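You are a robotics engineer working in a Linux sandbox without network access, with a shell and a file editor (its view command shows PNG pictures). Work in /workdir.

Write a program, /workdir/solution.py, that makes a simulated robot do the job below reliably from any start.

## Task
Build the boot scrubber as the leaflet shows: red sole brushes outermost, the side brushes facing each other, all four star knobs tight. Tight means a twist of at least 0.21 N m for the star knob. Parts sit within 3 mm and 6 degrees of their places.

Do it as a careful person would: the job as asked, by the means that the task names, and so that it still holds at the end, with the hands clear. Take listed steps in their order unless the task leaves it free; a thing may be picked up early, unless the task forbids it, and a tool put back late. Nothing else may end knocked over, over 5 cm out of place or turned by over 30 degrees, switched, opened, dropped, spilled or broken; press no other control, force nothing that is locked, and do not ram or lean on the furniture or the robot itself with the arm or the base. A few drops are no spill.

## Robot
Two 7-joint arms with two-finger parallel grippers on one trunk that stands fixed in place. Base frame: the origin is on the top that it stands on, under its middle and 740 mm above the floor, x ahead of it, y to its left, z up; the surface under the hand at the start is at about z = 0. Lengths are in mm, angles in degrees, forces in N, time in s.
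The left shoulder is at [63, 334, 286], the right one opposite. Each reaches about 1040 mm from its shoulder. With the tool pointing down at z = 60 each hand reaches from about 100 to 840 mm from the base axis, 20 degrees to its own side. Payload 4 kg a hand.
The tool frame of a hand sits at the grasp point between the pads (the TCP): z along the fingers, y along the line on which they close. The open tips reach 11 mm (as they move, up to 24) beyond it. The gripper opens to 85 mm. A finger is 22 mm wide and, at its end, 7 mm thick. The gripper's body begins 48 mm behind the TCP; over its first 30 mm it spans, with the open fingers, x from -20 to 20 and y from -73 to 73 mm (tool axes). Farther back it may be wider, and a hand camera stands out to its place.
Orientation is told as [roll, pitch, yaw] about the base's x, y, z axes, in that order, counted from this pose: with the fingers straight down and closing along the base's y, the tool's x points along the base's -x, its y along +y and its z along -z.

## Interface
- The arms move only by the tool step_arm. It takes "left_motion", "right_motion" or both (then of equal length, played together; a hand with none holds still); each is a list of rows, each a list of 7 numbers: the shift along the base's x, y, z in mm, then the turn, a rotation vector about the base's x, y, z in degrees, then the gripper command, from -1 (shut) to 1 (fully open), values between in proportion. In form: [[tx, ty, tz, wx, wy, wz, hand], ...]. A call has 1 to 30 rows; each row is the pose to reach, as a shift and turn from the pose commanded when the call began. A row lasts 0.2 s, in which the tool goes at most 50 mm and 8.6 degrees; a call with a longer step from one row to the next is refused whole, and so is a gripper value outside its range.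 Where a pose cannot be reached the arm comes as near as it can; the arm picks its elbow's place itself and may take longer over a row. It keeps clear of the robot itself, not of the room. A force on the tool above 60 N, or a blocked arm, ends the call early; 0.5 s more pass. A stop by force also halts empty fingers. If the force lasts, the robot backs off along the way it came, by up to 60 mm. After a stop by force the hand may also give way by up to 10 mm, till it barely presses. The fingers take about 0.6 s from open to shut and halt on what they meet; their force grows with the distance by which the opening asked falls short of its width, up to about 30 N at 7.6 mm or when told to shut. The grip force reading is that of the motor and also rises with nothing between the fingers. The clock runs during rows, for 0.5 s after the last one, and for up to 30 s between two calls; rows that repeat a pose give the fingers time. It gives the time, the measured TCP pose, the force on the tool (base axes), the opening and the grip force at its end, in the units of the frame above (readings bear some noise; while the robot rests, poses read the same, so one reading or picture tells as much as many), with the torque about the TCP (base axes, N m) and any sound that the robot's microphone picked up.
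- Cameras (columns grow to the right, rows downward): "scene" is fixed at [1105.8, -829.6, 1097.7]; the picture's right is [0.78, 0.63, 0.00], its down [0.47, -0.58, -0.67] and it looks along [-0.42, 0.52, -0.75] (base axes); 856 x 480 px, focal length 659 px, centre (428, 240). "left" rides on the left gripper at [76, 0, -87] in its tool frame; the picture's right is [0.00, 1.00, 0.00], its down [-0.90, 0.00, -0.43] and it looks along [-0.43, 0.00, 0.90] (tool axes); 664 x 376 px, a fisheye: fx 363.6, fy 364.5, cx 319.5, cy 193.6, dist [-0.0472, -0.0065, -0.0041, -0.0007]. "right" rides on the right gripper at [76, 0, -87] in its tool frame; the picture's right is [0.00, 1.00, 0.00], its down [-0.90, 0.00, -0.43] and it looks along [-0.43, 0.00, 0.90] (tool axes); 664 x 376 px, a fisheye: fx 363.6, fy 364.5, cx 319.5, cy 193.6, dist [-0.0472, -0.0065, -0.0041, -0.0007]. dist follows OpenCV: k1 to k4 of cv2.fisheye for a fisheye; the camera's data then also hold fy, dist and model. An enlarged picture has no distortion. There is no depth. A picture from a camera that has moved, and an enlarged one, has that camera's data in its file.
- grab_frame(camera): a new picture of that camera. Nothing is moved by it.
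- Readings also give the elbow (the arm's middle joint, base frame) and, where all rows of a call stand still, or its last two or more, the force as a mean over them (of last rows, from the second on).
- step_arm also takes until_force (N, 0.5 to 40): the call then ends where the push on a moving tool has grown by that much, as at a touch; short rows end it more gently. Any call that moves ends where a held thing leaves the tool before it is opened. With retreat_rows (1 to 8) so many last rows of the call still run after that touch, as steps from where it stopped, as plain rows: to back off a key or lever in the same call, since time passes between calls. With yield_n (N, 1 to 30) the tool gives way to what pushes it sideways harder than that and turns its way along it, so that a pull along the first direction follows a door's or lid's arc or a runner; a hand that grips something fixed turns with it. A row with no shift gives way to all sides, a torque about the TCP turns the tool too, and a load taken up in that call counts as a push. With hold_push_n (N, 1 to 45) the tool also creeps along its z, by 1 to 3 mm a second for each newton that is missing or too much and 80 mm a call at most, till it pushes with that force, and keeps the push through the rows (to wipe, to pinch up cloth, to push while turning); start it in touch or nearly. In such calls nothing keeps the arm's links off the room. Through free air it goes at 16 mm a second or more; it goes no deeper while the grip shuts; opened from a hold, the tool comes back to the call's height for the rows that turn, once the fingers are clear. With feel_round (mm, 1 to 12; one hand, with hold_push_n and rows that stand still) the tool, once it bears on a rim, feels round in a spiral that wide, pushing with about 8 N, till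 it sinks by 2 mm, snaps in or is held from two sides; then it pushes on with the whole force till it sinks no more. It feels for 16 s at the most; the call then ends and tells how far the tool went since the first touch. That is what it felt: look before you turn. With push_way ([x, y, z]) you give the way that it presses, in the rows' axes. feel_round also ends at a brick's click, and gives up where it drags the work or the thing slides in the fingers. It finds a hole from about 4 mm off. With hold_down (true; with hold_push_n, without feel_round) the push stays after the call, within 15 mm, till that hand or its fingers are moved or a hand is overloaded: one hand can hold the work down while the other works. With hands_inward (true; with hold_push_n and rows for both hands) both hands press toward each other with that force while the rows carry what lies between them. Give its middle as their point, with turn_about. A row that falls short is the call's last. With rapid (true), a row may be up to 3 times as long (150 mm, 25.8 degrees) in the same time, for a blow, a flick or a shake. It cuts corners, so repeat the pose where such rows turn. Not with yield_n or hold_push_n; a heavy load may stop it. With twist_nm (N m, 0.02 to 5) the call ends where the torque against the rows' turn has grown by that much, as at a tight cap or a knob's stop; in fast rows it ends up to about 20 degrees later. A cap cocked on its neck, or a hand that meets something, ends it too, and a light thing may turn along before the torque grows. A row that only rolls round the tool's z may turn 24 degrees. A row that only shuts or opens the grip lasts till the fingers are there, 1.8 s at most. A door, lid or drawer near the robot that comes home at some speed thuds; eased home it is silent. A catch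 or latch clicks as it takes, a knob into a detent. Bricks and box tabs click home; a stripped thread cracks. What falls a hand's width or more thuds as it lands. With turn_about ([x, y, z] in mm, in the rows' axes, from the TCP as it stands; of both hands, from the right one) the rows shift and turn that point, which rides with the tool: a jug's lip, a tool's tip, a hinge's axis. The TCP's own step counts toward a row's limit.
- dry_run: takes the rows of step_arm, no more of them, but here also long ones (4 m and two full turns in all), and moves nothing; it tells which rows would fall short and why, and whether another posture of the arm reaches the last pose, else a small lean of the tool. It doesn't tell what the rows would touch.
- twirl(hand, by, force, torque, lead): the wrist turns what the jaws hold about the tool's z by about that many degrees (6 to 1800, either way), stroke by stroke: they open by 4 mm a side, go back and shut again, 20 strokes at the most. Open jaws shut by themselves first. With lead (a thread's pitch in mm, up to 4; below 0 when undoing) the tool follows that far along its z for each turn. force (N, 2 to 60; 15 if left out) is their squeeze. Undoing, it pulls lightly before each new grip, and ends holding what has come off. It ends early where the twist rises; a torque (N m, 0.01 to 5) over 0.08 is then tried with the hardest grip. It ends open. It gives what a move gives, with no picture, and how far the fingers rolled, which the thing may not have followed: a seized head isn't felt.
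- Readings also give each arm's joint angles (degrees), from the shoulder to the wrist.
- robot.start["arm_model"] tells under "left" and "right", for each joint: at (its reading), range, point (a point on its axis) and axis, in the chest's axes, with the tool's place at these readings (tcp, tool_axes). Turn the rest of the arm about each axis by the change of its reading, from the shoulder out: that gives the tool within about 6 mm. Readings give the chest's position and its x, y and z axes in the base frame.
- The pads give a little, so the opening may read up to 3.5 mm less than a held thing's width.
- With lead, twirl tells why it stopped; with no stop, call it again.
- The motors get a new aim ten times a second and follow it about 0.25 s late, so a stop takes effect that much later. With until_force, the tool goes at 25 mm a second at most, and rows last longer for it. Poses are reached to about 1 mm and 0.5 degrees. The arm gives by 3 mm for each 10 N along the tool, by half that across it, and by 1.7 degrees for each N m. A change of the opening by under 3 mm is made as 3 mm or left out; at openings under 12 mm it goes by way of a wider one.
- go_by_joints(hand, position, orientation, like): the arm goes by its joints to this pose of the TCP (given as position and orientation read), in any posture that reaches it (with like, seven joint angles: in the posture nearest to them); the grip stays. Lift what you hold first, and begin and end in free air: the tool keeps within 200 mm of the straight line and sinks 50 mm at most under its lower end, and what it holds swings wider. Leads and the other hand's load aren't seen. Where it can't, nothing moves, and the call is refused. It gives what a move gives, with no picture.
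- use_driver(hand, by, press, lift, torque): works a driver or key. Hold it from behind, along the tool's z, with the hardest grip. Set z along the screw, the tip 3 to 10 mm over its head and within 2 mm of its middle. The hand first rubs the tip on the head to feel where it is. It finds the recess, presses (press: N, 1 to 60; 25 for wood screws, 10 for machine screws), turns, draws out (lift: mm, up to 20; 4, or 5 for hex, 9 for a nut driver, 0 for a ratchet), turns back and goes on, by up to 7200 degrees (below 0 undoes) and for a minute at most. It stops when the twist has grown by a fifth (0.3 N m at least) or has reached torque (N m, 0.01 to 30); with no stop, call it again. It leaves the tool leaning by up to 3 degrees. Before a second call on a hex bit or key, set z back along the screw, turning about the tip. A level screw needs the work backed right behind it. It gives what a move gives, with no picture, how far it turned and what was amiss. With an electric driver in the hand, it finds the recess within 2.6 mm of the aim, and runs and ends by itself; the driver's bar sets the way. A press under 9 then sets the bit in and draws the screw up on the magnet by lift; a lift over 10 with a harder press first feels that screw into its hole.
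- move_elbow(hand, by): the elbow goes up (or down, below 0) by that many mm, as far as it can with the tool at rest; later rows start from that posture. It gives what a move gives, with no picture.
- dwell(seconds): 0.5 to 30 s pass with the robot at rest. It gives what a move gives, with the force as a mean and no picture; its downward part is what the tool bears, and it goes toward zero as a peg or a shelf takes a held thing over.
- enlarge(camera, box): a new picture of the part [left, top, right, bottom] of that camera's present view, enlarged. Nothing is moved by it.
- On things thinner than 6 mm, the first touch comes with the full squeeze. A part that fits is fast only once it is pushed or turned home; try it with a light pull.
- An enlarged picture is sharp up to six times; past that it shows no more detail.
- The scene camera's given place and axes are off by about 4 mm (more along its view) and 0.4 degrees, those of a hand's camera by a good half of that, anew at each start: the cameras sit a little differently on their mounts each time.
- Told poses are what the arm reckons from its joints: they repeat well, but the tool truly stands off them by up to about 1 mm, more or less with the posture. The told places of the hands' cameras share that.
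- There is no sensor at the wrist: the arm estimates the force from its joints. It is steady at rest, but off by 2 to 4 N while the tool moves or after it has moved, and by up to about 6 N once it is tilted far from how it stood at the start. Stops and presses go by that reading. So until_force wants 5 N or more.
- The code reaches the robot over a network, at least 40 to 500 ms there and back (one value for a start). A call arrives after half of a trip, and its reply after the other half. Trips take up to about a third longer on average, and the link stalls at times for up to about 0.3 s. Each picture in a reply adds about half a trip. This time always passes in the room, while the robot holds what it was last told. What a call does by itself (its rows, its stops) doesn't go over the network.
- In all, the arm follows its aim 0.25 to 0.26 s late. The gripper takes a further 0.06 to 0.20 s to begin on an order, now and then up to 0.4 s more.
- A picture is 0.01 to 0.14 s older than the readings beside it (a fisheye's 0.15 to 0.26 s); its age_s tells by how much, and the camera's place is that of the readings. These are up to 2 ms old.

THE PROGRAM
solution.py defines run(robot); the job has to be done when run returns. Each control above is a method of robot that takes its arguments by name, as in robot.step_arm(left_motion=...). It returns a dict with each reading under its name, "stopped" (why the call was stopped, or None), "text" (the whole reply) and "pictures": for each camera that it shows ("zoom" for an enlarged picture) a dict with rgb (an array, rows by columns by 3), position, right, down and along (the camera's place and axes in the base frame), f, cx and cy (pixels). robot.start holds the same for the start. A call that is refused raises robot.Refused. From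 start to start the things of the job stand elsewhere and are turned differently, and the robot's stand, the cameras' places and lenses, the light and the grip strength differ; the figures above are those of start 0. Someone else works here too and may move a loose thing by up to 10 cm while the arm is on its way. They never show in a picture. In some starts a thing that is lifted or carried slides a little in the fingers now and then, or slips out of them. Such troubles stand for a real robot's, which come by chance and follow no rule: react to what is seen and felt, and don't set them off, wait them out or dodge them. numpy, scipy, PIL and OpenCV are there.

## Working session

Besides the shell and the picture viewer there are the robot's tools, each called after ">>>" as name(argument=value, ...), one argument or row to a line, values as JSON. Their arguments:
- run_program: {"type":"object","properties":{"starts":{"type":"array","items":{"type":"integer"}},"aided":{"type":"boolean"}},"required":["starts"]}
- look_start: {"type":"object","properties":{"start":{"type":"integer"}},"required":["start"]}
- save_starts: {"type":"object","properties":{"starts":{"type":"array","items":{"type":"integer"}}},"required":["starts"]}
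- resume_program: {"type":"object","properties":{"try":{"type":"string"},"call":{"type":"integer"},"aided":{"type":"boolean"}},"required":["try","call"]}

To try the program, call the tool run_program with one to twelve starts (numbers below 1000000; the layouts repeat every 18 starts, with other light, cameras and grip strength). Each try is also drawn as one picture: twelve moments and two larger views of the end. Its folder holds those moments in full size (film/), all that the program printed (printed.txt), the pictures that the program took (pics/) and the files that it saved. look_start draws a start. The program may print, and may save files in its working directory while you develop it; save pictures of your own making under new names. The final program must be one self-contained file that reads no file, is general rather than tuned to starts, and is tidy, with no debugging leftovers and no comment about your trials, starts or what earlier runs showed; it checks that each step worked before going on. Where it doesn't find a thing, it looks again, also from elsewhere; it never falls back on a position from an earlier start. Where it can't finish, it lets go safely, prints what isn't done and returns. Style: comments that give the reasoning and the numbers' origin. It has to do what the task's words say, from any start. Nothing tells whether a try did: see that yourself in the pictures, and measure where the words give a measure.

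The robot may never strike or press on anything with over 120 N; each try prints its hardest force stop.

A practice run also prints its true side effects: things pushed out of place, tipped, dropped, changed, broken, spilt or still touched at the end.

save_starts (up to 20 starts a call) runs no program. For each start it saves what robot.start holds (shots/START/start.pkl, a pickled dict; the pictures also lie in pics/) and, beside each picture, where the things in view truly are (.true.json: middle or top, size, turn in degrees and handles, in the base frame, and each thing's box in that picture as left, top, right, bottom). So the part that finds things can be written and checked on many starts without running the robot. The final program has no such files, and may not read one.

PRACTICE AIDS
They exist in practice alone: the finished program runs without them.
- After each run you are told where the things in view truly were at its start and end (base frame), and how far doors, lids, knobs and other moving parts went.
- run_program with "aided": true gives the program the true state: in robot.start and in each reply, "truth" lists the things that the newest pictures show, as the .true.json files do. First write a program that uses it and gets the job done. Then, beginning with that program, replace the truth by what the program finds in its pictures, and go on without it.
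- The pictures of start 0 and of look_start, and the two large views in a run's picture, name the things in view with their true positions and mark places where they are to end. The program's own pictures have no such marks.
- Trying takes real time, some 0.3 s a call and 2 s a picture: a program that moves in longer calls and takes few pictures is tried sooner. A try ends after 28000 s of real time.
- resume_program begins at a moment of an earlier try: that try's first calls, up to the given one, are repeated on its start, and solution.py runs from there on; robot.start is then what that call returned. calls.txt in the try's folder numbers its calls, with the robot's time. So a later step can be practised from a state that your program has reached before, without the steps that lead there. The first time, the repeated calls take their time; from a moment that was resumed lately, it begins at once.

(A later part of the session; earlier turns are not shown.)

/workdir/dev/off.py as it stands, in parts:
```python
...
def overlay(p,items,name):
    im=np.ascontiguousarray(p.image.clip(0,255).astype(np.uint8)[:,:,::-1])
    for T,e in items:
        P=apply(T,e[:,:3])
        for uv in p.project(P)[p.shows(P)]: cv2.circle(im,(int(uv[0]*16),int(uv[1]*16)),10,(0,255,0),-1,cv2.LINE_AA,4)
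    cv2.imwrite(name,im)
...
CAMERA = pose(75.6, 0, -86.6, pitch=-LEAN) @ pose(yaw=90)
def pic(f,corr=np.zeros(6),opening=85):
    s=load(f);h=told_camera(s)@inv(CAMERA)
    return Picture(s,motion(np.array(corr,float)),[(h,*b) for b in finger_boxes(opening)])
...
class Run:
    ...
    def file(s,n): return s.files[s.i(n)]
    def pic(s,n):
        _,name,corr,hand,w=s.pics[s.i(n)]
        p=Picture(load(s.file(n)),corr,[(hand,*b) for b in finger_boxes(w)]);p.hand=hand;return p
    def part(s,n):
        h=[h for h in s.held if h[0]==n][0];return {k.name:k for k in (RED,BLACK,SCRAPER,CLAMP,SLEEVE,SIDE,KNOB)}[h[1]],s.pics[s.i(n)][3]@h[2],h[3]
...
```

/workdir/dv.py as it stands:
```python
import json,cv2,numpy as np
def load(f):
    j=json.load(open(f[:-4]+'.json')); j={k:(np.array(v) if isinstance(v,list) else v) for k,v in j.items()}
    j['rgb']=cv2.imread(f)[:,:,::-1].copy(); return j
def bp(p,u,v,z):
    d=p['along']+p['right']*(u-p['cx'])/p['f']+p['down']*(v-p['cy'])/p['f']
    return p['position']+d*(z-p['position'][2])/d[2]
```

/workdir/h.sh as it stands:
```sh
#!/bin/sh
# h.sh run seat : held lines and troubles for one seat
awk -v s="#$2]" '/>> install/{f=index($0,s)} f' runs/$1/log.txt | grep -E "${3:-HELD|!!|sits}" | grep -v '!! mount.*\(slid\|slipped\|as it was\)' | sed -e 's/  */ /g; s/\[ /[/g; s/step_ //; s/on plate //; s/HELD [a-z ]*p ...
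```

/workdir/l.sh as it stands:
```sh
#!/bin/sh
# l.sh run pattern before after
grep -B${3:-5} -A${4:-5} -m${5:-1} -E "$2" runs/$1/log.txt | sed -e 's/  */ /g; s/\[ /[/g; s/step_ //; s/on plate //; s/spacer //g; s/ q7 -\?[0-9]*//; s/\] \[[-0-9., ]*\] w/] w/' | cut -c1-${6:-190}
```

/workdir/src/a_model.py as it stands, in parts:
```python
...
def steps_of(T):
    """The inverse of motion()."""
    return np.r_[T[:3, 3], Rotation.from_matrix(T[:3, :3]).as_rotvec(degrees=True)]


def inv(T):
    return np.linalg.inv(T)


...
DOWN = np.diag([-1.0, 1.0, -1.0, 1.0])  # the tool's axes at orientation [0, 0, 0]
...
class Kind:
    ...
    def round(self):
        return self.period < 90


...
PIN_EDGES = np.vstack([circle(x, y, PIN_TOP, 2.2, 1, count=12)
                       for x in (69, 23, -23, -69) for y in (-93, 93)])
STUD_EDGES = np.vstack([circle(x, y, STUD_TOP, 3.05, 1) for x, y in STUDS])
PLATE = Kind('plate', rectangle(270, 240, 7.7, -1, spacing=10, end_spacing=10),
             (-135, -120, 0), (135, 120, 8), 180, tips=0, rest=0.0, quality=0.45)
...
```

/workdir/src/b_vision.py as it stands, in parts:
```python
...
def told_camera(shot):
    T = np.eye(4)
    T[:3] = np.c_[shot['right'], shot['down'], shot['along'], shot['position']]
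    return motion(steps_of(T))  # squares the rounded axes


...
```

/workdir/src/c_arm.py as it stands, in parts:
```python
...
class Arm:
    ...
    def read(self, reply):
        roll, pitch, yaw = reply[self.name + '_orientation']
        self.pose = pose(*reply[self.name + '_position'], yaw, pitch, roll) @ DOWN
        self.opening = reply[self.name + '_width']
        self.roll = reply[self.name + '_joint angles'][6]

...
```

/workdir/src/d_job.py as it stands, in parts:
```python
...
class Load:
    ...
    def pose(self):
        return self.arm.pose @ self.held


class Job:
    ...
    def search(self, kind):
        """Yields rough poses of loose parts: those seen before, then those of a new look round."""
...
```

```bash
cd /workdir && python3 - <<'E'
import json,glob
for s in (3,5):
    j=json.load(open(glob.glob(f'shots/{s}/pics/*scene.true.json')[0]))
    things=j if isinstance(j,list) else j.get('things',j)
    for t in things: print(s,{k:v for k,v in t.items() if k!='box'})
E
./l.sh 012_start3 'fetch \[black sole brush#1' 0 14 1 170
```

```text
3 {'name': 'scrubber plate', 'centre': [570.0, 40.0, 53.0], 'size': [240.0, 270.0, 105.0], 'yaw': 91.0, 'tilt': 0, 'foot_top_z': [0.0, 105.0]}
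3 {'name': 'red sole brush', 'centre': [607.0, -259.0, 24.0], 'size': [210.0, 28.0, 38.0], 'yaw': 89.0, 'tilt': 0, 'foot_top_z': [5.0, 43.0]}
3 {'name': 'black sole brush', 'centre': [665.0, -260.0, 24.0], 'size': [210.0, 28.0, 38.0], 'yaw': 89.0, 'tilt': 0, 'foot_top_z': [5.0, 43.0]}
3 {'name': 'black sole brush', 'centre': [491.0, -257.0, 24.0], 'size': [210.0, 28.0, 38.0], 'yaw': 89.0, 'tilt': 0, 'foot_top_z': [5.0, 43.0]}
3 {'name': 'red sole brush', 'centre': [549.0, -258.0, 24.0], 'size': [210.0, 28.0, 38.0], 'yaw': 89.0, 'tilt': 0, 'foot_top_z': [5.0, 43.0]}
3 {'name': 'scraper bar', 'centre': [435.0, -259.0, 27.0], 'size': [130.0, 5.0, 44.0], 'yaw': 89.0, 'tilt': 0, 'foot_top_z': [5.0, 49.0]}
3 {'name': 'clamp bar', 'centre': [670.0, 336.0, 17.0], 'size': [226.0, 24.0, 8.0], 'yaw': 91.0, 'tilt': 0, 'foot_top_z': [13.0, 21.0]}
3 {'name': 'side brush', 'centre': [540.0, 334.0, 23.0], 'size': [226.0, 64.0, 36.0], 'yaw': 91.0, 'tilt': 0, 'foot_top_z': [5.0, 41.0]}
3 {'name': 'scraper bar', 'centre': [395.0, -258.0, 27.0], 'size': [130.0, 5.0, 44.0], 'yaw': 89.0, 'tilt': 0, 'foot_top_z': [5.0, 49.0]}
3 {'name': 'clamp bar', 'centre': [616.0, 335.0, 17.0], 'size': [226.0, 24.0, 8.0], 'yaw': 91.0, 'tilt': 0, 'foot_top_z': [13.0, 21.0]}
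3 {'name': 'side brush', 'centre': [440.0, 333.0, 23.0], 'size': [226.0, 64.0, 36.0], 'yaw': 91.0, 'tilt': 0, 'foot_top_z': [5.0, 41.0]}
3 {'name': 'spacer sleeve', 'centre': [655.0, -410.0, 20.0], 'size': [20.0, 20.0, 30.0], 'yaw': 89.0, 'tilt': 0, 'foot_top_z': [5.0, 35.0]}
3 {'name': 'spacer sleeve', 'centre': [585.0, -409.0, 20.0], 'size': [20.0, 20.0, 30.0], 'yaw': 89.0, 'tilt': 0, 'foot_top_z': [5.0, 35.0]}
3 {'name': 'spacer sleeve', 'centre': [515.0, -407.0, 20.0], 'size': [20.0, 20.0, 30.0], 'yaw': 89.0, 'tilt': 0, 'foot_top_z': [5.0, 35.0]}
3 {'name': 'spacer sleeve', 'centre': [445.0, -406.0, 20.0], 'size': [20.0, 20.0, 30.0], 'yaw': 89.0, 'tilt': 0, 'foot_top_z': [5.0, 35.0]}
3 {'name': 'star knob', 'centre': [657.0, 494.0, 14.0], 'size': [32.0, 32.0, 18.0], 'yaw': 91.0, 'tilt': 0, 'foot_top_z': [5.0, 23.0]}
5 {'name': 'scrubber plate', 'centre': [458.0, 45.0, 53.0], 'size': [240.0, 270.0, 105.0], 'yaw': 90.0, 'tilt': 0, 'foot_top_z': [0.0, 105.0]}
5 {'name': 'red sole brush', 'centre': [563.0, -236.0, 24.0], 'size': [210.0, 28.0, 38.0], 'yaw': 88.0, 'tilt': 0, 'foot_top_z': [5.0, 43.0]}
5 {'name': 'black sole brush', 'centre': [621.0, -238.0, 24.0], 'size': [210.0, 28.0, 38.0], 'yaw': 88.0, 'tilt': 0, 'foot_top_z': [5.0, 43.0]}
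5 {'name': 'black sole brush', 'centre': [447.0, -233.0, 24.0], 'size': [210.0, 28.0, 38.0], 'yaw': 88.0, 'tilt': 0, 'foot_top_z': [5.0, 43.0]}
5 {'name': 'red sole brush', 'centre': [505.0, -235.0, 24.0], 'size': [210.0, 28.0, 38.0], 'yaw': 88.0, 'tilt': 0, 'foot_top_z': [5.0, 43.0]}
5 {'name': 'scraper bar', 'centre': [391.0, -235.0, 27.0], 'size': [130.0, 5.0, 44.0], 'yaw': 88.0, 'tilt': 0, 'foot_top_z': [5.0, 49.0]}
5 {'name': 'clamp bar', 'centre': [608.0, 310.0, 17.0], 'size': [226.0, 24.0, 8.0], 'yaw': 90.0, 'tilt': 0, 'foot_top_z': [13.0, 21.0]}
5 {'name': 'side brush', 'centre': [478.0, 310.0, 23.0], 'size': [226.0, 64.0, 36.0], 'yaw': 90.0, 'tilt': 0, 'foot_top_z': [5.0, 41.0]}
5 {'name': 'scraper bar', 'centre': [351.0, -234.0, 27.0], 'size': [130.0, 5.0, 44.0], 'yaw': 88.0, 'tilt': 0, 'foot_top_z': [5.0, 49.0]}
5 {'name': 'clamp bar', 'centre': [554.0, 310.0, 17.0], 'size': [226.0, 24.0, 8.0], 'yaw': 90.0, 'tilt': 0, 'foot_top_z': [13.0, 21.0]}
5 {'name': 'side brush', 'centre': [378.0, 310.0, 23.0], 'size': [226.0, 64.0, 36.0], 'yaw': 90.0, 'tilt': 0, 'foot_top_z': [5.0, 41.0]}
5 {'name': 'spacer sleeve', 'centre': [610.0, -388.0, 20.0], 'size': [20.0, 20.0, 30.0], 'yaw': 88.0, 'tilt': 0, 'foot_top_z': [5.0, 35.0]}
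5 {'name': 'spacer sleeve', 'centre': [540.0, -386.0, 20.0], 'size': [20.0, 20.0, 30.0], 'yaw': 88.0, 'tilt': 0, 'foot_top_z': [5.0, 35.0]}
5 {'name': 'spacer sleeve', 'centre': [470.0, -384.0, 20.0], 'size': [20.0, 20.0, 30.0], 'yaw': 88.0, 'tilt': 0, 'foot_top_z': [5.0, 35.0]}
5 {'name': 'spacer sleeve', 'centre': [400.0, -382.0, 20.0], 'size': [20.0, 20.0, 30.0], 'yaw': 88.0, 'tilt': 0, 'foot_top_z': [5.0, 35.0]}
5 {'name': 'star knob', 'centre': [598.0, 468.0, 14.0], 'size': [32.0, 32.0, 18.0], 'yaw': 90.0, 'tilt': 0, 'foot_top_z': [5.0, 23.0]}
>> fetch [black sole brush#1] call 55
 56 l t 125.1 <420.1 470.1 300.3 r0.0 p0.2 y180.0> err [0.1 0.1 0.3] F [-0.7, 0.9, -0.6] w 85.1 
 57 r t 129.4 <491.1 -286.5 140.7 r0.3 p25.4 y-91.3> err [0.1 0.1 0. ] F [1.5, -0.3, 0.1] w 85.1 
 59 r t 131.6 <492.0 -252.8 85.9 r0.1 p25.5 y-91.3> err [0.2 -0.1 -0.5] F [-0.5, 0.0, -1.1] w 45.2 
 60 r t 133.7 <492.2 -252.6 67.4 r0.0 p25.5 y-91.4> err [0.4 0.1 34. ] F [0.4, -0.2, 0.1] w 45.2 {'until_force': 10} ["stopped in row 6 (right hand): the force on the too
 !! take the fingers met something on the way to the black sole brush
 61 r t 135.0 <492.1 -252.6 67.4 r0.1 p25.5 y-91.4> err [0.3 0.1 0. ] F [0.1, -0.1, -1.0] w 51.1 
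 62 r t 136.8 <491.6 -252.5 162.1 r0.1 p25.5 y-91.4> err [-0.3 0.2 0.1] F [-0.2, -0.4, 0.8] w 51.1 
 63 r t 140.5 <419.3 -470.2 299.8 r-0.3 p-0.0 y179.8> err [-0.7 -0.2 -0.2] F [1.7, -0.3, -1.0] w 51.1 
 64 l t 144.7 <571.1 70.3 268.5 r-0.4 p25.5 y89.6> err [0.9 -0.3 -0.3] F [-0.5, 1.2, -2.0] w 85.1 
 measure_plate [pic65] -> True pic65 plate <570.2 39.5 -0.0 r-0.0 p0.0 y0.7> 
>> fetch [black sole brush#1] call 65
 66 l t 148.8 <419.8 469.9 299.9 r0.1 p0.4 y180.0> err [-0.2 -0.1 -0.1] F [-0.7, -0.6, -1.3] w 85.1 
 67 r t 153.1 <664.4 -290.8 139.7 r0.1 p25.3 y-91.5> err [0.3 -0. -0.4] F [-0.8, -1.3, -0.2] w 85.1 
 69 r t 155.4 <665.6 -255.5 86.1 r0.1 p25.3 y-91.5> err [-0.1 0.3 -0.3] F [0.2, -0.8, -0.8] w 45.2 
```

```bash
cd /workdir && grep -h "measure_plate\|calibrate \[.*->\|find_plate" runs/012_start5/log.txt runs/012_start8/log.txt | sed -e 's/  */ /g; s/r-\?0.0 p-\?0.0//' | cut -c1-150 | head -40; python3 - <<'E'
exec(open('/workdir/dev/off.py').read())
R=Run('012_start5')
ims=[]
for n in (43,61,95):
    k,T,P=R.part(n);p=R.pic(n)
    overlay(p,[(T,k.edges),(P,np.vstack([PIN_EDGES,STUD_EDGES,PLATE.edges]))],'/tmp/o.png');ims.append(cv2.imread('/tmp/o.png'))
cv2.imwrite('pics/a.png',np.hstack(ims[:2]))
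E
```

```text
 find_plate [] -> None pic9 plate <457.0 43.8 0.0  y0.1> 
 calibrate [right] -> None pic20 corr [-0.19 -0.81 -3.34 0.24 0.09 -0.45] 
 calibrate [left] -> None pic31 corr [-0.76 1.29 -0.25 0.13 -0.01 -0.06] 
 measure_plate [pic43] -> False pic43 plate <458.2 44.3 0.0  y0.1> 
 measure_plate [pic51] -> True pic51 plate <457.8 44.3 0.0  y0.2> 
 measure_plate [pic61] -> True pic61 plate <460.2 43.5 0.0  y0.3> 
 measure_plate [pic95] -> True pic95 plate <460.2 43.5 0.0  y0.3> 
 measure_plate [pic114] -> True pic114 plate <457.8 44.3 0.0  y0.1> 
 measure_plate [pic124] -> True pic124 plate <457.9 44.1 0.0  y0.1> 
 measure_plate [pic134] -> True pic134 plate <460.1 43.1 0.0  y0.2> 
 measure_plate [pic162] -> True pic162 plate <457.8 44.3 0.0  y0.1> 
 measure_plate [pic174] -> True pic174 plate <458.2 44.1 0.0  y0.1> 
 measure_plate [pic186] -> True pic186 plate <457.7 44.1 0.0  y0.1> 
 measure_plate [pic198] -> True pic198 plate <457.8 44.3 0.0  y0.1> 
 measure_plate [pic210] -> True pic210 plate <457.9 44.1 0.0  y0.2> 
 find_plate [] -> None pic9 plate <512.3 -15.2 0.0  y-1.7> 
 calibrate [right] -> None pic19 corr [ 0.44 0.24 -0.42 0.26 -0.04 0. ] 
 calibrate [left] -> None pic30 corr [-1.3 0.75 -1.74 0.27 -0.02 -0.51] 
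 measure_plate [pic42] -> True pic42 plate <512.8 -14.0 0.0  y-1.7> 
 measure_plate [pic62] -> True pic62 plate <513.1 -14.7 0.0  y-1.8> 
 measure_plate [pic82] -> True pic82 plate <512.8 -13.5 0.0  y-1.7> 
 measure_plate [pic102] -> True pic102 plate <512.9 -14.2 -0.0  y-1.7> 
 measure_plate [pic122] -> True pic122 plate <512.7 -14.0 -0.0  y-1.7> 
 measure_plate [pic134] -> True pic134 plate <513.0 -13.5 -0.0  y-1.7> 
 measure_plate [pic143] -> True pic143 plate <512.6 -14.2 -0.0  y-1.7> 
 measure_plate [pic155] -> True pic155 plate <512.9 -13.3 -0.0  y-1.7> 
 measure_plate [pic164] -> True pic164 plate <512.9 -13.9 -0.0  y-1.7> 
 measure_plate [pic184] -> True pic184 plate <512.8 -13.5 0.0  y-1.7> 
 measure_plate [pic209] -> True pic209 plate <513.5 -14.7 0.0  y-1.0> 
 measure_plate [pic239] -> True pic239 plate <512.9 -13.9 0.0  y-1.7> 
 measure_plate [pic249] -> True pic249 plate <513.3 -15.1 -0.0  y-1.0> 
 measure_plate [pic279] -> True pic279 plate <512.9 -13.5 0.0  y-1.7> 
 measure_plate [pic289] -> True pic289 plate <513.2 -14.8 -0.0  y-1.0> 
 measure_plate [pic319] -> True pic319 plate <512.8 -13.8 -0.0  y-1.7> 
 measure_plate [pic329] -> True pic329 plate <513.7 -14.7 -0.0  y-1.0> 
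 measure_plate [pic359] -> True pic359 plate <512.9 -13.5 -0.0  y-1.7> 
 measure_plate [pic369] -> True pic369 plate <513.2 -14.5 -0.0  y-1.1> 
 measure_plate [pic399] -> True pic399 plate <512.4 -13.4 -0.0  y-1.7> 
 measure_plate [pic409] -> True pic409 plate <513.1 -14.7 -0.0  y-1.1> 
```

View /workdir/pics/a.png

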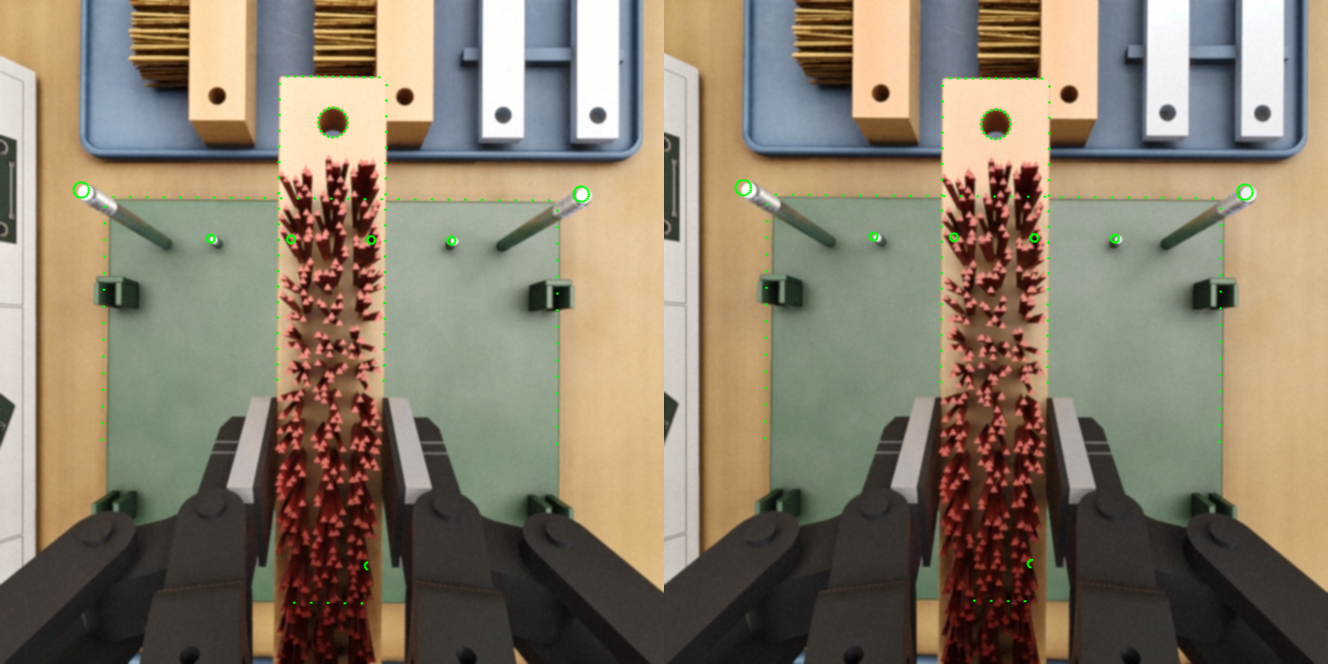

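```bash
cd /workdir && ./h.sh 012_start8 6 'HELD|!!|take' 150 | head -20; python3 - <<'E'
exec(open('/workdir/dev/off.py').read())
R=Run('012_start8')
ims=[]
ns=[h[0] for h in R.held if h[1]=='clamp bar'][:4]
print(ns)
for n in ns[:3]:
    k,T,P=R.part(n);p=R.pic(n)
    overlay(p,[(T,k.edges),(P,np.vstack([STUD_EDGES,PLATE.edges]))],'/tmp/o.png');ims.append(cv2.imread('/tmp/o.png'))
cv2.imwrite('pics/a.png',np.hstack([ims[0],ims[2]]))
E
```

```text
 take [left clamp bar <608.1 259.0 12.7 r0 p0 y90.6> <608.2 253.2 34.8 r0.0 p25.5 y90.6>] -> True pic206 T <609.0 258.7 13.0 r0.0 p0.0 y90.6> 
 209 [-0.3 0.1 -1. 0 0.4 0.1] <-7.6 -0.2 165.6 r-0.1 p0.5 y180.0> q [0.97 0.44] w 24.0
 211 [-0.1 0.1 -1. 0 0.6 0.2] <0.4 -94.6 122.7 r0.1 p0.4 y179.9> q [0.97 0.44] w 24.0
 214 [-0.3 0.1 -1.4 0 0.8 0.3] <1.3 -94.5 103.7 r0.0 p0.5 y-180.0> q [0.97 0.44] w 24.0
 218 [-0.4 0.2 -1.6 0 1. 0.3] <2.6 -94.7 103.4 r0 p0.5 y-179.9> q [0.97 0.44] w 24.0
 222 [-0.3 0.2 -1.5 0 1.1 0.4] <0.1 -95.0 103.7 r0.2 p0.6 y-179.9> q [0.97 0.44] w 24.0
 226 [-0.3 0.2 -1.7 0 1.3 0.4] <2.0 -93.8 103.3 r0.2 p0.8 y-179.9> q [0.97 0.44] w 24.0
 230 [-0.3 0.2 -1.5 0 1.5 0.4] <1.3 -95.9 103.4 r0.3 p0.6 y-179.8> q [0.97 0.44] w 24.0
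 !! mount the clamp bar doesn't go in
 take [left clamp bar <609.0 258.7 13.0 r0.0 p0.0 y90.6> <609.1 252.9 35.1 r0.0 p25.5 y90.6>] -> True pic246 T <609.9 256.9 13.0 r0.0 p0 y90.9> 
 249 [-0.3 0 -0.6 0 0.2 0.1] <-7.1 -1.1 165.5 r-0.1 p0.6 y179.9> q [0.93 0.44] w 24.0
 251 [-0.2 0.1 -0.9 0 0.5 0.1] <0.5 -94.2 121.9 r0.1 p0.2 y179.8> q [0.97 0.44] w 24.0
 254 [-0.3 0.1 -1.6 0 1.1 0.2] <0.5 -94.6 103.5 r0 p0.7 y-179.7> q [0.97 0.44] w 24.0
 258 [-0.4 0.1 -1.6 0 1.3 0.3] <2.0 -94.9 103.6 r0.3 p0.6 y-179.8> q [0.97 0.44] w 24.0
 262 [-0.4 0.1 -1.5 0 1.3 0.3] <0.6 -95.1 103.5 r0.1 p0.6 y-179.6> q [0.97 0.44] w 24.0
 266 [-0.3 0.1 -1.6 0 1.4 0.3] <1.5 -94.4 103.6 r0.2 p0.7 y-179.7> q [0.97 0.44] w 24.0
 270 [-0.3 0.1 -1.1 0 1.2 0.2] <2.1 -95.9 103.7 r0.4 p0.4 y179.8> q [0.97 0.44] w 24.0
 !! mount the clamp bar doesn't go in
 take [left clamp bar <609.9 256.9 13.0 r0.0 p0 y90.9> <610.0 251.1 35.1 r0 p25.5 y90.9>] -> True pic286 T <610.4 254.3 13.0 r0.0 p0.0 y90.7> 
 289 [-0.3 0 -0.5 0 0.2 0.1] <-7.7 -0.3 165.5 r0.0 p0.5 y-180.0> q [0.93 0.44] w 24.0
[209, 211, 214, 218]
```

View /workdir/pics/a.png

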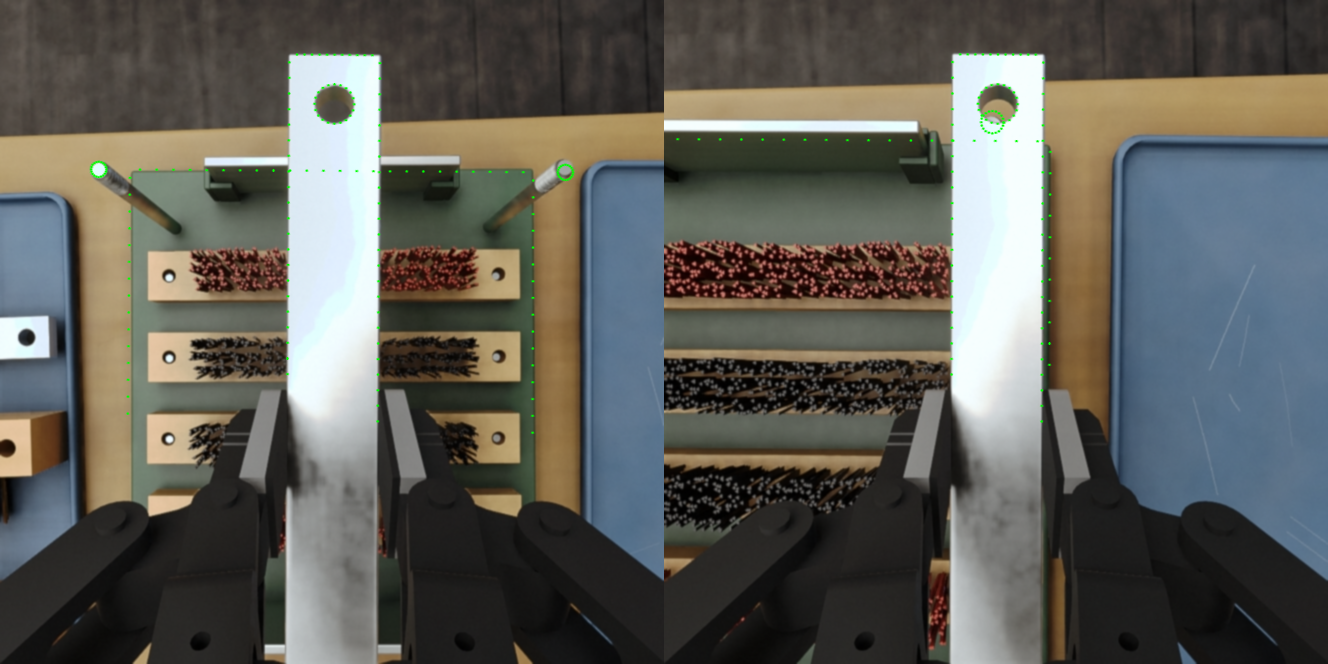

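```bash
cd /workdir && ./l.sh 012_start8 'mount \[clamp' 0 26 1 150 | sed 's/F .*w /w /'; python3 - <<'E'
import re,glob,numpy as np
for f in sorted(glob.glob('/workdir/runs/012_start*/log.txt')):
    E={'l':[],'r':[]}
    for l in open(f):
        m=re.match(r'\s+\d+ step_ (.) t.*err \[(.*?)\] F',l)
        if m and 'stopped' not in l and 'until' not in l:
            e=np.array(m.group(2).split(),float)
            if np.abs(e).max()<2.5:E[m.group(1)].append(e)
    print(f[-15:-8],*[(k,np.mean(v,0).round(2),np.std(v,0).round(2)) for k,v in E.items()])
E
```

```text
>> mount [clamp bar#6] call 207
 208 l t 332.4 <512.0 -13.5 188.7 r0.1 p25.7 y178.1> err [-0.3 -0.3 0.5] w 24.0 
 HELD clamp bar pic209 slide [-0.3 0.1 -1. 0. 0.4 0.1] <-7.6 -0.2 165.6 r-0.1 p0.5 y180.0> q [0.97 0.44] w 24.0
 measure_plate [pic209] -> True pic209 plate <513.5 -14.7 0.0 r0.0 p0.0 y-1.0> 
 210 l t 334.6 <519.6 -109.2 145.8 r0.3 p25.3 y178.8> err [0. -0.3 -0. ] w 24.0 
 HELD clamp bar pic211 slide [-0.1 0.1 -1. -0. 0.6 0.2] <0.4 -94.6 122.7 r0.1 p0.4 y179.9> q [0.97 0.44] w 24.0
 212 l t 336.6 <520.2 -108.7 130.4 r0.0 p24.9 y178.7> err [0.3 0.1 -0.4] w 24.0 
 213 l t 338.5 <520.4 -109.0 127.2 r0.2 p25.3 y178.7> err [0.5 -0.2 6.4] w 6 (left hand):
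 HELD clamp bar pic214 slide [-0.3 0.1 -1.4 0. 0.8 0.3] <1.3 -94.5 103.7 r0.0 p0.5 y-180.0> q [0.97 0.44] w 24.0
 215 l t 340.1 <520.4 -108.7 137.3 r0.2 p25.3 y178.8> err [0.5 0.1 0.1] w 24.0 
 216 l t 341.5 <520.8 -109.0 130.7 r0.2 p25.3 y178.7> err [0. -0.2 -0.5] w 24.0 
 217 l t 343.3 <521.6 -109.2 127.4 r0.1 p25.1 y178.7> err [0.8 -0.4 6.2] w 6 (left hand): 
 HELD clamp bar pic218 slide [-0.4 0.2 -1.6 -0. 1. 0.3] <2.6 -94.7 103.4 r-0.0 p0.5 y-179.9> q [0.97 0.44] w 24.0
 219 l t 344.8 <521.6 -109.2 137.3 r0.1 p25.1 y178.7> err [0.8 -0.4 -0.1] w 24.0 
 220 l t 346.2 <519.0 -109.5 131.1 r0.1 p25.1 y178.7> err [0.2 -0.7 -0.2] w 24.0 
 221 l t 348.1 <519.2 -109.4 127.3 r0.4 p25.1 y178.8> err [0.4 -0.6 6. ] w 6 (left hand):
 HELD clamp bar pic222 slide [-0.3 0.2 -1.5 -0. 1.1 0.4] <0.1 -95.0 103.7 r0.2 p0.6 y-179.9> q [0.97 0.44] w 24.0
 223 l t 349.5 <519.9 -109.6 137.3 r0.4 p25.1 y178.8> err [1.1 -0.8 0. ] w 24.0 
 224 l t 351.0 <520.1 -108.1 131.3 r0.4 p25.1 y178.8> err [0.2 -0.4 -0. ] w 24.0 
 225 l t 352.7 <521.0 -108.3 127.0 r0.3 p25.0 y178.8> err [1.1 -0.6 5.7] w 5 (left hand): 
 HELD clamp bar pic226 slide [-0.3 0.2 -1.7 -0. 1.3 0.4] <2.0 -93.8 103.3 r0.2 p0.8 y-179.9> q [0.97 0.44] w 24.0
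 227 l t 354.1 <520.1 -108.1 137.1 r0.3 p24.9 y178.8> err [0.2 -0.4 0.1] w 24.0 
 228 l t 355.6 <520.3 -110.0 131.4 r0.1 p24.5 y178.7> err [0.3 -0.2 -0.1] w 24.0 
 229 l t 357.5 <520.3 -110.1 127.1 r0.5 p24.7 y178.9> err [0.3 -0.3 5.6] w 6 (left hand):
 HELD clamp bar pic230 slide [-0.3 0.2 -1.5 -0. 1.5 0.4] <1.3 -95.9 103.4 r0.3 p0.6 y-179.8> q [0.97 0.44] w 24.0
 231 l t 358.9 <520.4 -110.1 137.3 r0.5 p24.7 y178.9> err [0.4 -0.3 0.2] w 24.0 
 !! mount the clamp bar doesn't go in
_start0 ('l', array([-0.04,  0.21,  0.  ]), array([0.23, 0.28, 0.2 ])) ('r', array([ 0.02, -0.11, -0.05]), array([0.32, 0.44, 0.38]))
_start2 ('l', array([-0.04,  0.16, -0.  ]), array([0.26, 0.3 , 0.32])) ('r', array([ 0.02, -0.11, -0.01]), array([0.35, 0.43, 0.34]))
_start3 ('l', array([-0.09, -0.02,  0.19]), array([0.38, 0.43, 0.43])) ('r', array([-0.07,  0.  , -0.06]), array([0.32, 0.38, 0.31]))
_start4 ('l', array([ 0.  ,  0.05, -0.02]), array([0.36, 0.33, 0.35])) ('r', array([-0.01, -0.01,  0.04]), array([0.34, 0.29, 0.32]))
_start5 ('l', array([-0.1 ,  0.12, -0.09]), array([0.34, 0.52, 0.29])) ('r', array([ 0.04, -0.02, -0.08]), array([0.34, 0.34, 0.4 ]))
_start6 ('l', array([ 0.06,  0.02, -0.02]), array([0.35, 0.38, 0.39])) ('r', array([-0.1 ,  0.02, -0.03]), array([0.35, 0.35, 0.32]))
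_start7 ('l', array([-0.  , -0.  , -0.01]), array([0.34, 0.38, 0.38])) ('r', array([-0.  ,  0.02,  0.01]), array([0.35, 0.32, 0.35]))
_start8 ('l', array([ 0.37, -0.19, -0.05]), array([0.47, 0.36, 0.34])) ('r', array([-0.04, -0.01, -0.04]), array([0.36, 0.31, 0.33]))
```

```bash
cd /workdir && python3 - <<'E'
exec(open('/workdir/dev/off.py').read())
import re
for s in (0,2,3,4,5,6,7,8):
    R=Run(f'012_start{s}')
    P={}
    for l in open(R.d+'/log.txt'):
        m=re.match(r'\s+(\d+) step_ (.) t [\d.]+ <(\S+) (\S+) (\S+) r(\S+) p(\S+) y(\S+)>',l)
        if m:
            x,y,z,r,p,yw=map(float,m.groups()[2:]);P[int(m.group(1))]=(m.group(2),pose(x,y,z,yw,p,r)@DOWN)
    D={'l':[],'r':[]}
    for n,name,corr,hand,w in R.pics:
        if n-1 in P and P[n-1][0]==name[0]: D[name[0]].append(steps_of(inv(P[n-1][1])@hand))
    for k,v in D.items(): print(s,k,len(v),np.median(v,0),np.std(v,0))
E
cat runs/012_start8/pics/001_zoom.json runs/012_start8/pics/002_zoom.json runs/012_start8/pics/000_left.json; head -c 900 runs/012_start8/calls.txt
```

```text
0 l 5 [-1.    1.07  0.11 -0.1   0.13  0.01] [0.6  0.45 0.06 0.07 0.07 0.04]
0 r 71 [-1.17 -0.25 -0.26 -0.2   0.05 -0.07] [0.25 0.22 0.19 0.04 0.04 0.02]
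2 l 5 [ 0.44  0.53  0.23  0.01  0.1  -0.02] [0.88 0.56 0.08 0.04 0.04 0.03]
2 r 79 [-0.87  0.81 -0.38 -0.03  0.07 -0.04] [0.31 0.17 0.23 0.04 0.04 0.04]
3 l 14 [ 0.18 -1.01 -0.3  -0.05 -0.01 -0.05] [0.39 0.33 0.16 0.03 0.05 0.03]
3 r 31 [ 0.48 -0.07 -0.04 -0.1  -0.08 -0.03] [0.21 0.24 0.16 0.05 0.04 0.03]
4 l 82 [ 0.3  -1.44 -0.14  0.04  0.12 -0.03] [0.56 0.39 0.33 0.07 0.07 0.05]
4 r 108 [ 0.41 -0.04  0.3  -0.14  0.09 -0.02] [0.21 0.27 0.22 0.04 0.04 0.03]
5 l 16 [0.77 0.68 0.21 0.07 0.04 0.01] [0.4  0.36 0.14 0.04 0.04 0.02]
5 r 45 [-0.79  0.55  0.01 -0.08  0.09  0.01] [0.33 0.2  0.15 0.04 0.03 0.03]
6 l 106 [-0.48 -1.67 -0.22  0.07 -0.11  0.05] [0.49 0.43 0.24 0.06 0.04 0.04]
6 r 101 [ 0.05 -0.88  0.13  0.11 -0.02  0.08] [0.21 0.25 0.16 0.04 0.04 0.03]
7 l 82 [ 0.32 -0.94 -0.21  0.07 -0.01  0.05] [0.47 0.32 0.29 0.04 0.04 0.03]
7 r 117 [ 0.63  0.14  0.28  0.01  0.04 -0.01] [0.2  0.23 0.19 0.04 0.03 0.03]
8 l 60 [ 0.62  1.11  0.61 -0.08  0.02  0.06] [0.33 0.39 0.2  0.04 0.04 0.03]
8 r 67 [-0.89  0.57 -0.35 -0.04 -0.06  0.01] [0.3  0.19 0.2  0.04 0.04 0.03]
{"position": [386.7, -285.6, 379.4], "right": [-0.0009, 1.0, 0.0002], "down": [0.9028, 0.0007, 0.43], "along": [0.43, 0.0006, -0.9028], "f": 496.1, "cx": 330.7, "cy": 344.7, "age_s": 0.23}{"position": [380.5, 55.2, 464.8], "right": [-0.0006, 1.0, -0.001], "down": [0.9025, 0.001, 0.4307], "along": [0.4307, -0.0007, -0.9025], "f": 496.1, "cx": 330.7, "cy": 344.7, "age_s": 0.175}{"position": [380.5, 55.0, 464.8], "right": [-0.0001, 1.0, -0.0011], "down": [0.9025, 0.0006, 0.4306], "along": [0.4306, -0.0009, -0.9025], "f": 363.6, "cx": 319.5, "cy": 193.6, "fy": 364.5, "dist": [-0.0472, -0.0065, -0.0041, -0.0007], "model": "fisheye", "age_s": 0.176}1 0.1 s enlarge
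2 0.3 s enlarge
3 2.0 s step_arm
4 9.9 s go_by_joints
5 12.9 s step_arm
6 21.7 s go_by_joints
7 21.8 s grab_frame
8 27.1 s step_arm
9 27.3 s enlarge
10 29.0 s step_arm
11 29.1 s enlarge
12 30.9 s step_arm
13 31.0 s enlarge
14 35.0 s step_arm
15 35.2 s enlarge
16 37.1 s step_arm
17 37.2 s enlarge
18 40.8 s step_arm
19 41.0 s enlarge
20 44.3 s step_arm
21 48.3 s step_arm
22 48.5 s enlarge
23 50.2 s step_arm
24 50.4 s enlarge
25 54.3 s step_arm
26 54.4 s enlarge
27 56.4 s step_arm
28 56.6 s enlarge
29 60.1 s step_arm
30 60.2 s enlarge
31 63.6 s step_arm
32 67.6 s step_arm
33 67.7 s enlarge
34 74.0 s step_arm
35 74.2 s enlarge
36 76.0 s step_arm
37 79.0 s step_arm
38 80.4 s step_arm
39 80.6 s enlarge
40 81.9 s step_arm
41 84.9 s step_arm
42 85.1 s enlarge
43 87.2 s step_arm
44 87.4 s enlarge
45 89.3 s step_arm
46 91.2 s step_arm
47 91.3 s enlarge
48 92.4 s step_arm
49 92.6 s 
```

```bash
cd /workdir && cat > dev/t12.py <<'E'
exec(open('/workdir/dev/off.py').read())
import re
for s in (4,6,7,8):
    R=Run(f'012_start{s}')
    P={}
    for l in open(R.d+'/log.txt'):
        m=re.match(r'\s+(\d+) step_ (.) t [\d.]+ <(\S+) (\S+) (\S+) r(\S+) p(\S+) y(\S+)>',l)
        if m:
            x,y,z,r,p,yw=map(float,m.groups()[2:]);P[int(m.group(1))]=(m.group(2),pose(x,y,z,yw,p,r)@DOWN)
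    D={'l':[],'r':[]}
    for n,name,corr,hand,w in R.pics:
        if n-1 in P and P[n-1][0]==name[0]:
            j=json.load(open(R.file(n)[:-4]+'.json'));D[name[0]].append((P[n-1][1],told_camera(j)))
    for k,v in D.items():
        b=np.concatenate([c[:3,3]-t[:3,3] for t,c in v])
        for nm,A in (('tool',np.vstack([t[:3,:3] for t,c in v])),('tool+base',np.vstack([np.c_[t[:3,:3],np.eye(3)] for t,c in v]))):
            x=np.linalg.lstsq(A,b,rcond=None)[0];print(s,k,nm,x,'res',(A@x-b).reshape(-1,3).std(0))
        rot=np.array([steps_of(inv(t@CAMERA)@c)[3:] for t,c in v]);print('   rot',rot.mean(0),rot.std(0))
E
python3 dev/t12.py
```

```text
4 l tool [ 75.6   -0.5  -87.57] res [0.44 0.31 0.22]
4 l tool+base [ 75.7    0.06 -86.98   0.45   0.79   0.54] res [0.21 0.2  0.21]
   rot [ 0.06 -0.03 -0.04] [0.07 0.07 0.06]
4 r tool [ 75.57   0.26 -85.63] res [0.24 0.24 0.22]
4 r tool+base [ 75.54  -0.05 -86.46   0.36   0.39  -0.74] res [0.22 0.19 0.22]
   rot [-0.02  0.08 -0.03] [0.04 0.03 0.04]
6 l tool [ 75.56  -0.52 -87.46] res [0.43 0.23 0.17]
6 l tool+base [ 75.7    0.01 -86.94   0.19   0.77   0.5 ] res [0.18 0.16 0.17]
   rot [-0.06 -0.02  0.01] [0.04 0.06 0.03]
6 r tool [ 75.62   0.1  -85.77] res [0.21 0.22 0.16]
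6 r tool+base [ 75.5   -0.02 -86.8    0.19   0.55  -0.88] res [0.17 0.17 0.16]
   rot [ 0.07 -0.06  0.02] [0.04 0.03 0.04]
7 l tool [ 75.78  -0.45 -87.37] res [0.31 0.29 0.2 ]
7 l tool+base [ 75.71  -0.   -86.96   0.51   0.44   0.42] res [0.17 0.18 0.2 ]
   rot [ 0.01 -0.02 -0.01] [0.04 0.04 0.04]
7 r tool [ 75.53   0.33 -86.01] res [0.21 0.22 0.2 ]
7 r tool+base [ 75.61   0.08 -86.8    0.3    0.24  -0.76] res [0.2  0.19 0.2 ]
   rot [ 0.04  0.01 -0.01] [0.03 0.03 0.04]
8 l tool [ 76.12   0.51 -87.22] res [0.35 0.22 0.14]
8 l tool+base [ 75.66   0.05 -86.82   0.12  -0.66   0.57] res [0.17 0.17 0.14]
   rot [ 0.01  0.05 -0.06] [0.04 0.03 0.03]
8 r tool [ 74.86   0.18 -86.27] res [0.21 0.26 0.19]
8 r tool+base [ 75.74   0.1  -87.26   0.06  -0.42  -1.27] res [0.18 0.19 0.17]
   rot [-0.04 -0.02 -0.05] [0.04 0.04 0.04]
```

```bash
cd /workdir && grep -n -B2 -A1 "left the tool" runs/*/log.txt | grep -v '!!' | sed -e 's/  */ /g; s/runs.//; s/.log.txt//; s/err \[[^]]*\] //; s/F \[[^]]*\] \[[^]]*\]//' | cut -c1-260 | head -40; echo; grep -h -B4 "slipped" runs/012_start7/log.txt | sed -e 's/  */ /g; s/err \[[^]]*\] //; s/F \[[^]]*\] \[[^]]*\]//' | cut -c1-150 | head -12; python3 - <<'E'
import re,glob,numpy as np
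for f in sorted(glob.glob('/workdir/runs/012_start*/log.txt')):
    prev=None;out=[]
    for l in open(f):
        if '>> fetch' in l: prev=np.zeros(6)
        m=re.search(r'HELD (.*) pic(\d+) slide \[(.*?)\] on plate <\S+ \S+ (\S+)',l)
        if m:
            s=np.array(m.group(3).split(),float)
            if np.abs(s-prev).max()>2: out.append(f'{m.group(1)[:10]}@{m.group(2)} z{m.group(4)} d{(s-prev).round(1)}'.replace('  ',' '))
            prev=s
    print(f[-15:-8],*out[:8],sep='\n   ')
E
```

```text
007_start2-277- take [left clamp bar <659.1 280.3 13.0 r0.0 p-0.0 y93.3> <659.4 274.5 35.1 r0.0 p25.5 y93.3>] -> True pic243 T <659.4 279.1 13.0 r0.0 p-0.0 y93.7>
007_start2-278->> mount [clamp bar#6 3] call 244
007_start2:279: 245 step_ l t 417.6 <654.7 243.2 164.8 r-0.1 p25.2 y102.7>  w 0.0 q7 67 ['stopped in row 5 (left hand): the held thing left the tool; the commanded pose is now the measured one']
007_start2-281->> fetch [clamp bar#6] call 245
--
012_start7-362- take [left side brush <506.8 279.4 4.7 r0.0 p-0.0 y91.3> <489.5 293.4 34.5 r0.0 p25.5 y-88.7>] -> True pic324 T <507.5 279.7 5.0 r0.0 p0.0 y91.0> 
012_start7-363->> mount [side brush#12] call 325
012_start7:364: 326 step_ l t 685.5 <490.9 282.3 163.4 r0.2 p25.5 y-92.2>  w 14.5 q7 -50 ['stopped in row 4 (left hand): the held thing left the tool; the commanded pose is now the measured one']
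012_start7-366- 327 step_ l t 689.6 <420.0 470.0 300.3 r0.0 p-0.1 y-180.0>  w 0.0 q7 51 

 80 step_ r t 165.1 <449.2 -287.7 64.2 r-0.1 p25.3 y-89.5>  w 22.1 q7 81 
 take [right black sole brush <449.3 -291.5 6.1 r0.0 p0.0 y90.7> <449.3 -287.6 34.5 r0.0 p25.5 y-89.3>] -> True pic79 T <449.1 -292.2 5.0 r0.0 p0.0 y9
>> mount [black sole brush#2] call 80
 81 step_ r t 168.7 <516.7 -9.0 189.4 r-0.1 p25.6 y-95.7>  w 22.1 q7 48 
 !! watch the black sole brush has slipped from the fingers
 HELD black sole brush pic82 slide [ 0. 0. 0. 0. -0. 0.] on plate <0.6 -4.0 160.9 r0.0 p-0.3 y90.1> q [0.02 0.42] w 22.1
 !! mount the black sole brush has slipped from the fingers
_start0
   red sole b@102 z167.4 d[-1.  0.8 6. -0.  3. -0.4]
   red sole b@104 z30.9 d[ 1.5 -0.8 -6.1 0. -2.3 0.4]
_start2
   scraper ba@186 z146.4 d[-2.3 -0.1 -0.  0.  0.  0. ]
_start3
   black sole@75 z160.0 d[ 0.3 0.1 -2.5 0. -1.8 -0.1]
_start4
   side brush@327 z99.4 d[ 0.7 -0.4 1.  0. -3.6 -0.4]
   side brush@329 z95.3 d[ 1.1 0.1 2.3 -0. -4.5 0. ]
_start5
_start6
   clamp bar@256 z163.3 d[-0.3 -0. -2.9 -0.  1.3 -0.1]
   clamp bar@291 z99.4 d[-0.1 -0.1 1.  0. -2.7 -0.2]
   clamp bar@293 z85.7 d[ 0.3 0.1 1.4 0. -4.9 0.2]
   side brush@444 z100.1 d[ 0.6 -0.2 0.8 0. -2.9 -0.3]
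   side brush@446 z95.0 d[ 1. -0.1 1.9 0. -4.6 -0.3]
   side brush@469 z99.8 d[ 0.8 0.  1.1 0. -3.1 0. ]
   side brush@471 z95.3 d[ 1. -0.1 2.1 0. -4.2 -0.2]
   side brush@494 z99.8 d[ 0.5 -0.1 0.6 0. -2.7 -0.2]
_start7
   black sole@67 z8.0 d[-0.2 0.2 -5.1 0. -0.8 -0.1]
   star knob@398 z171.0 d[ 0.4 0.5 -0. -0.  0. -6.5]
_start8
```

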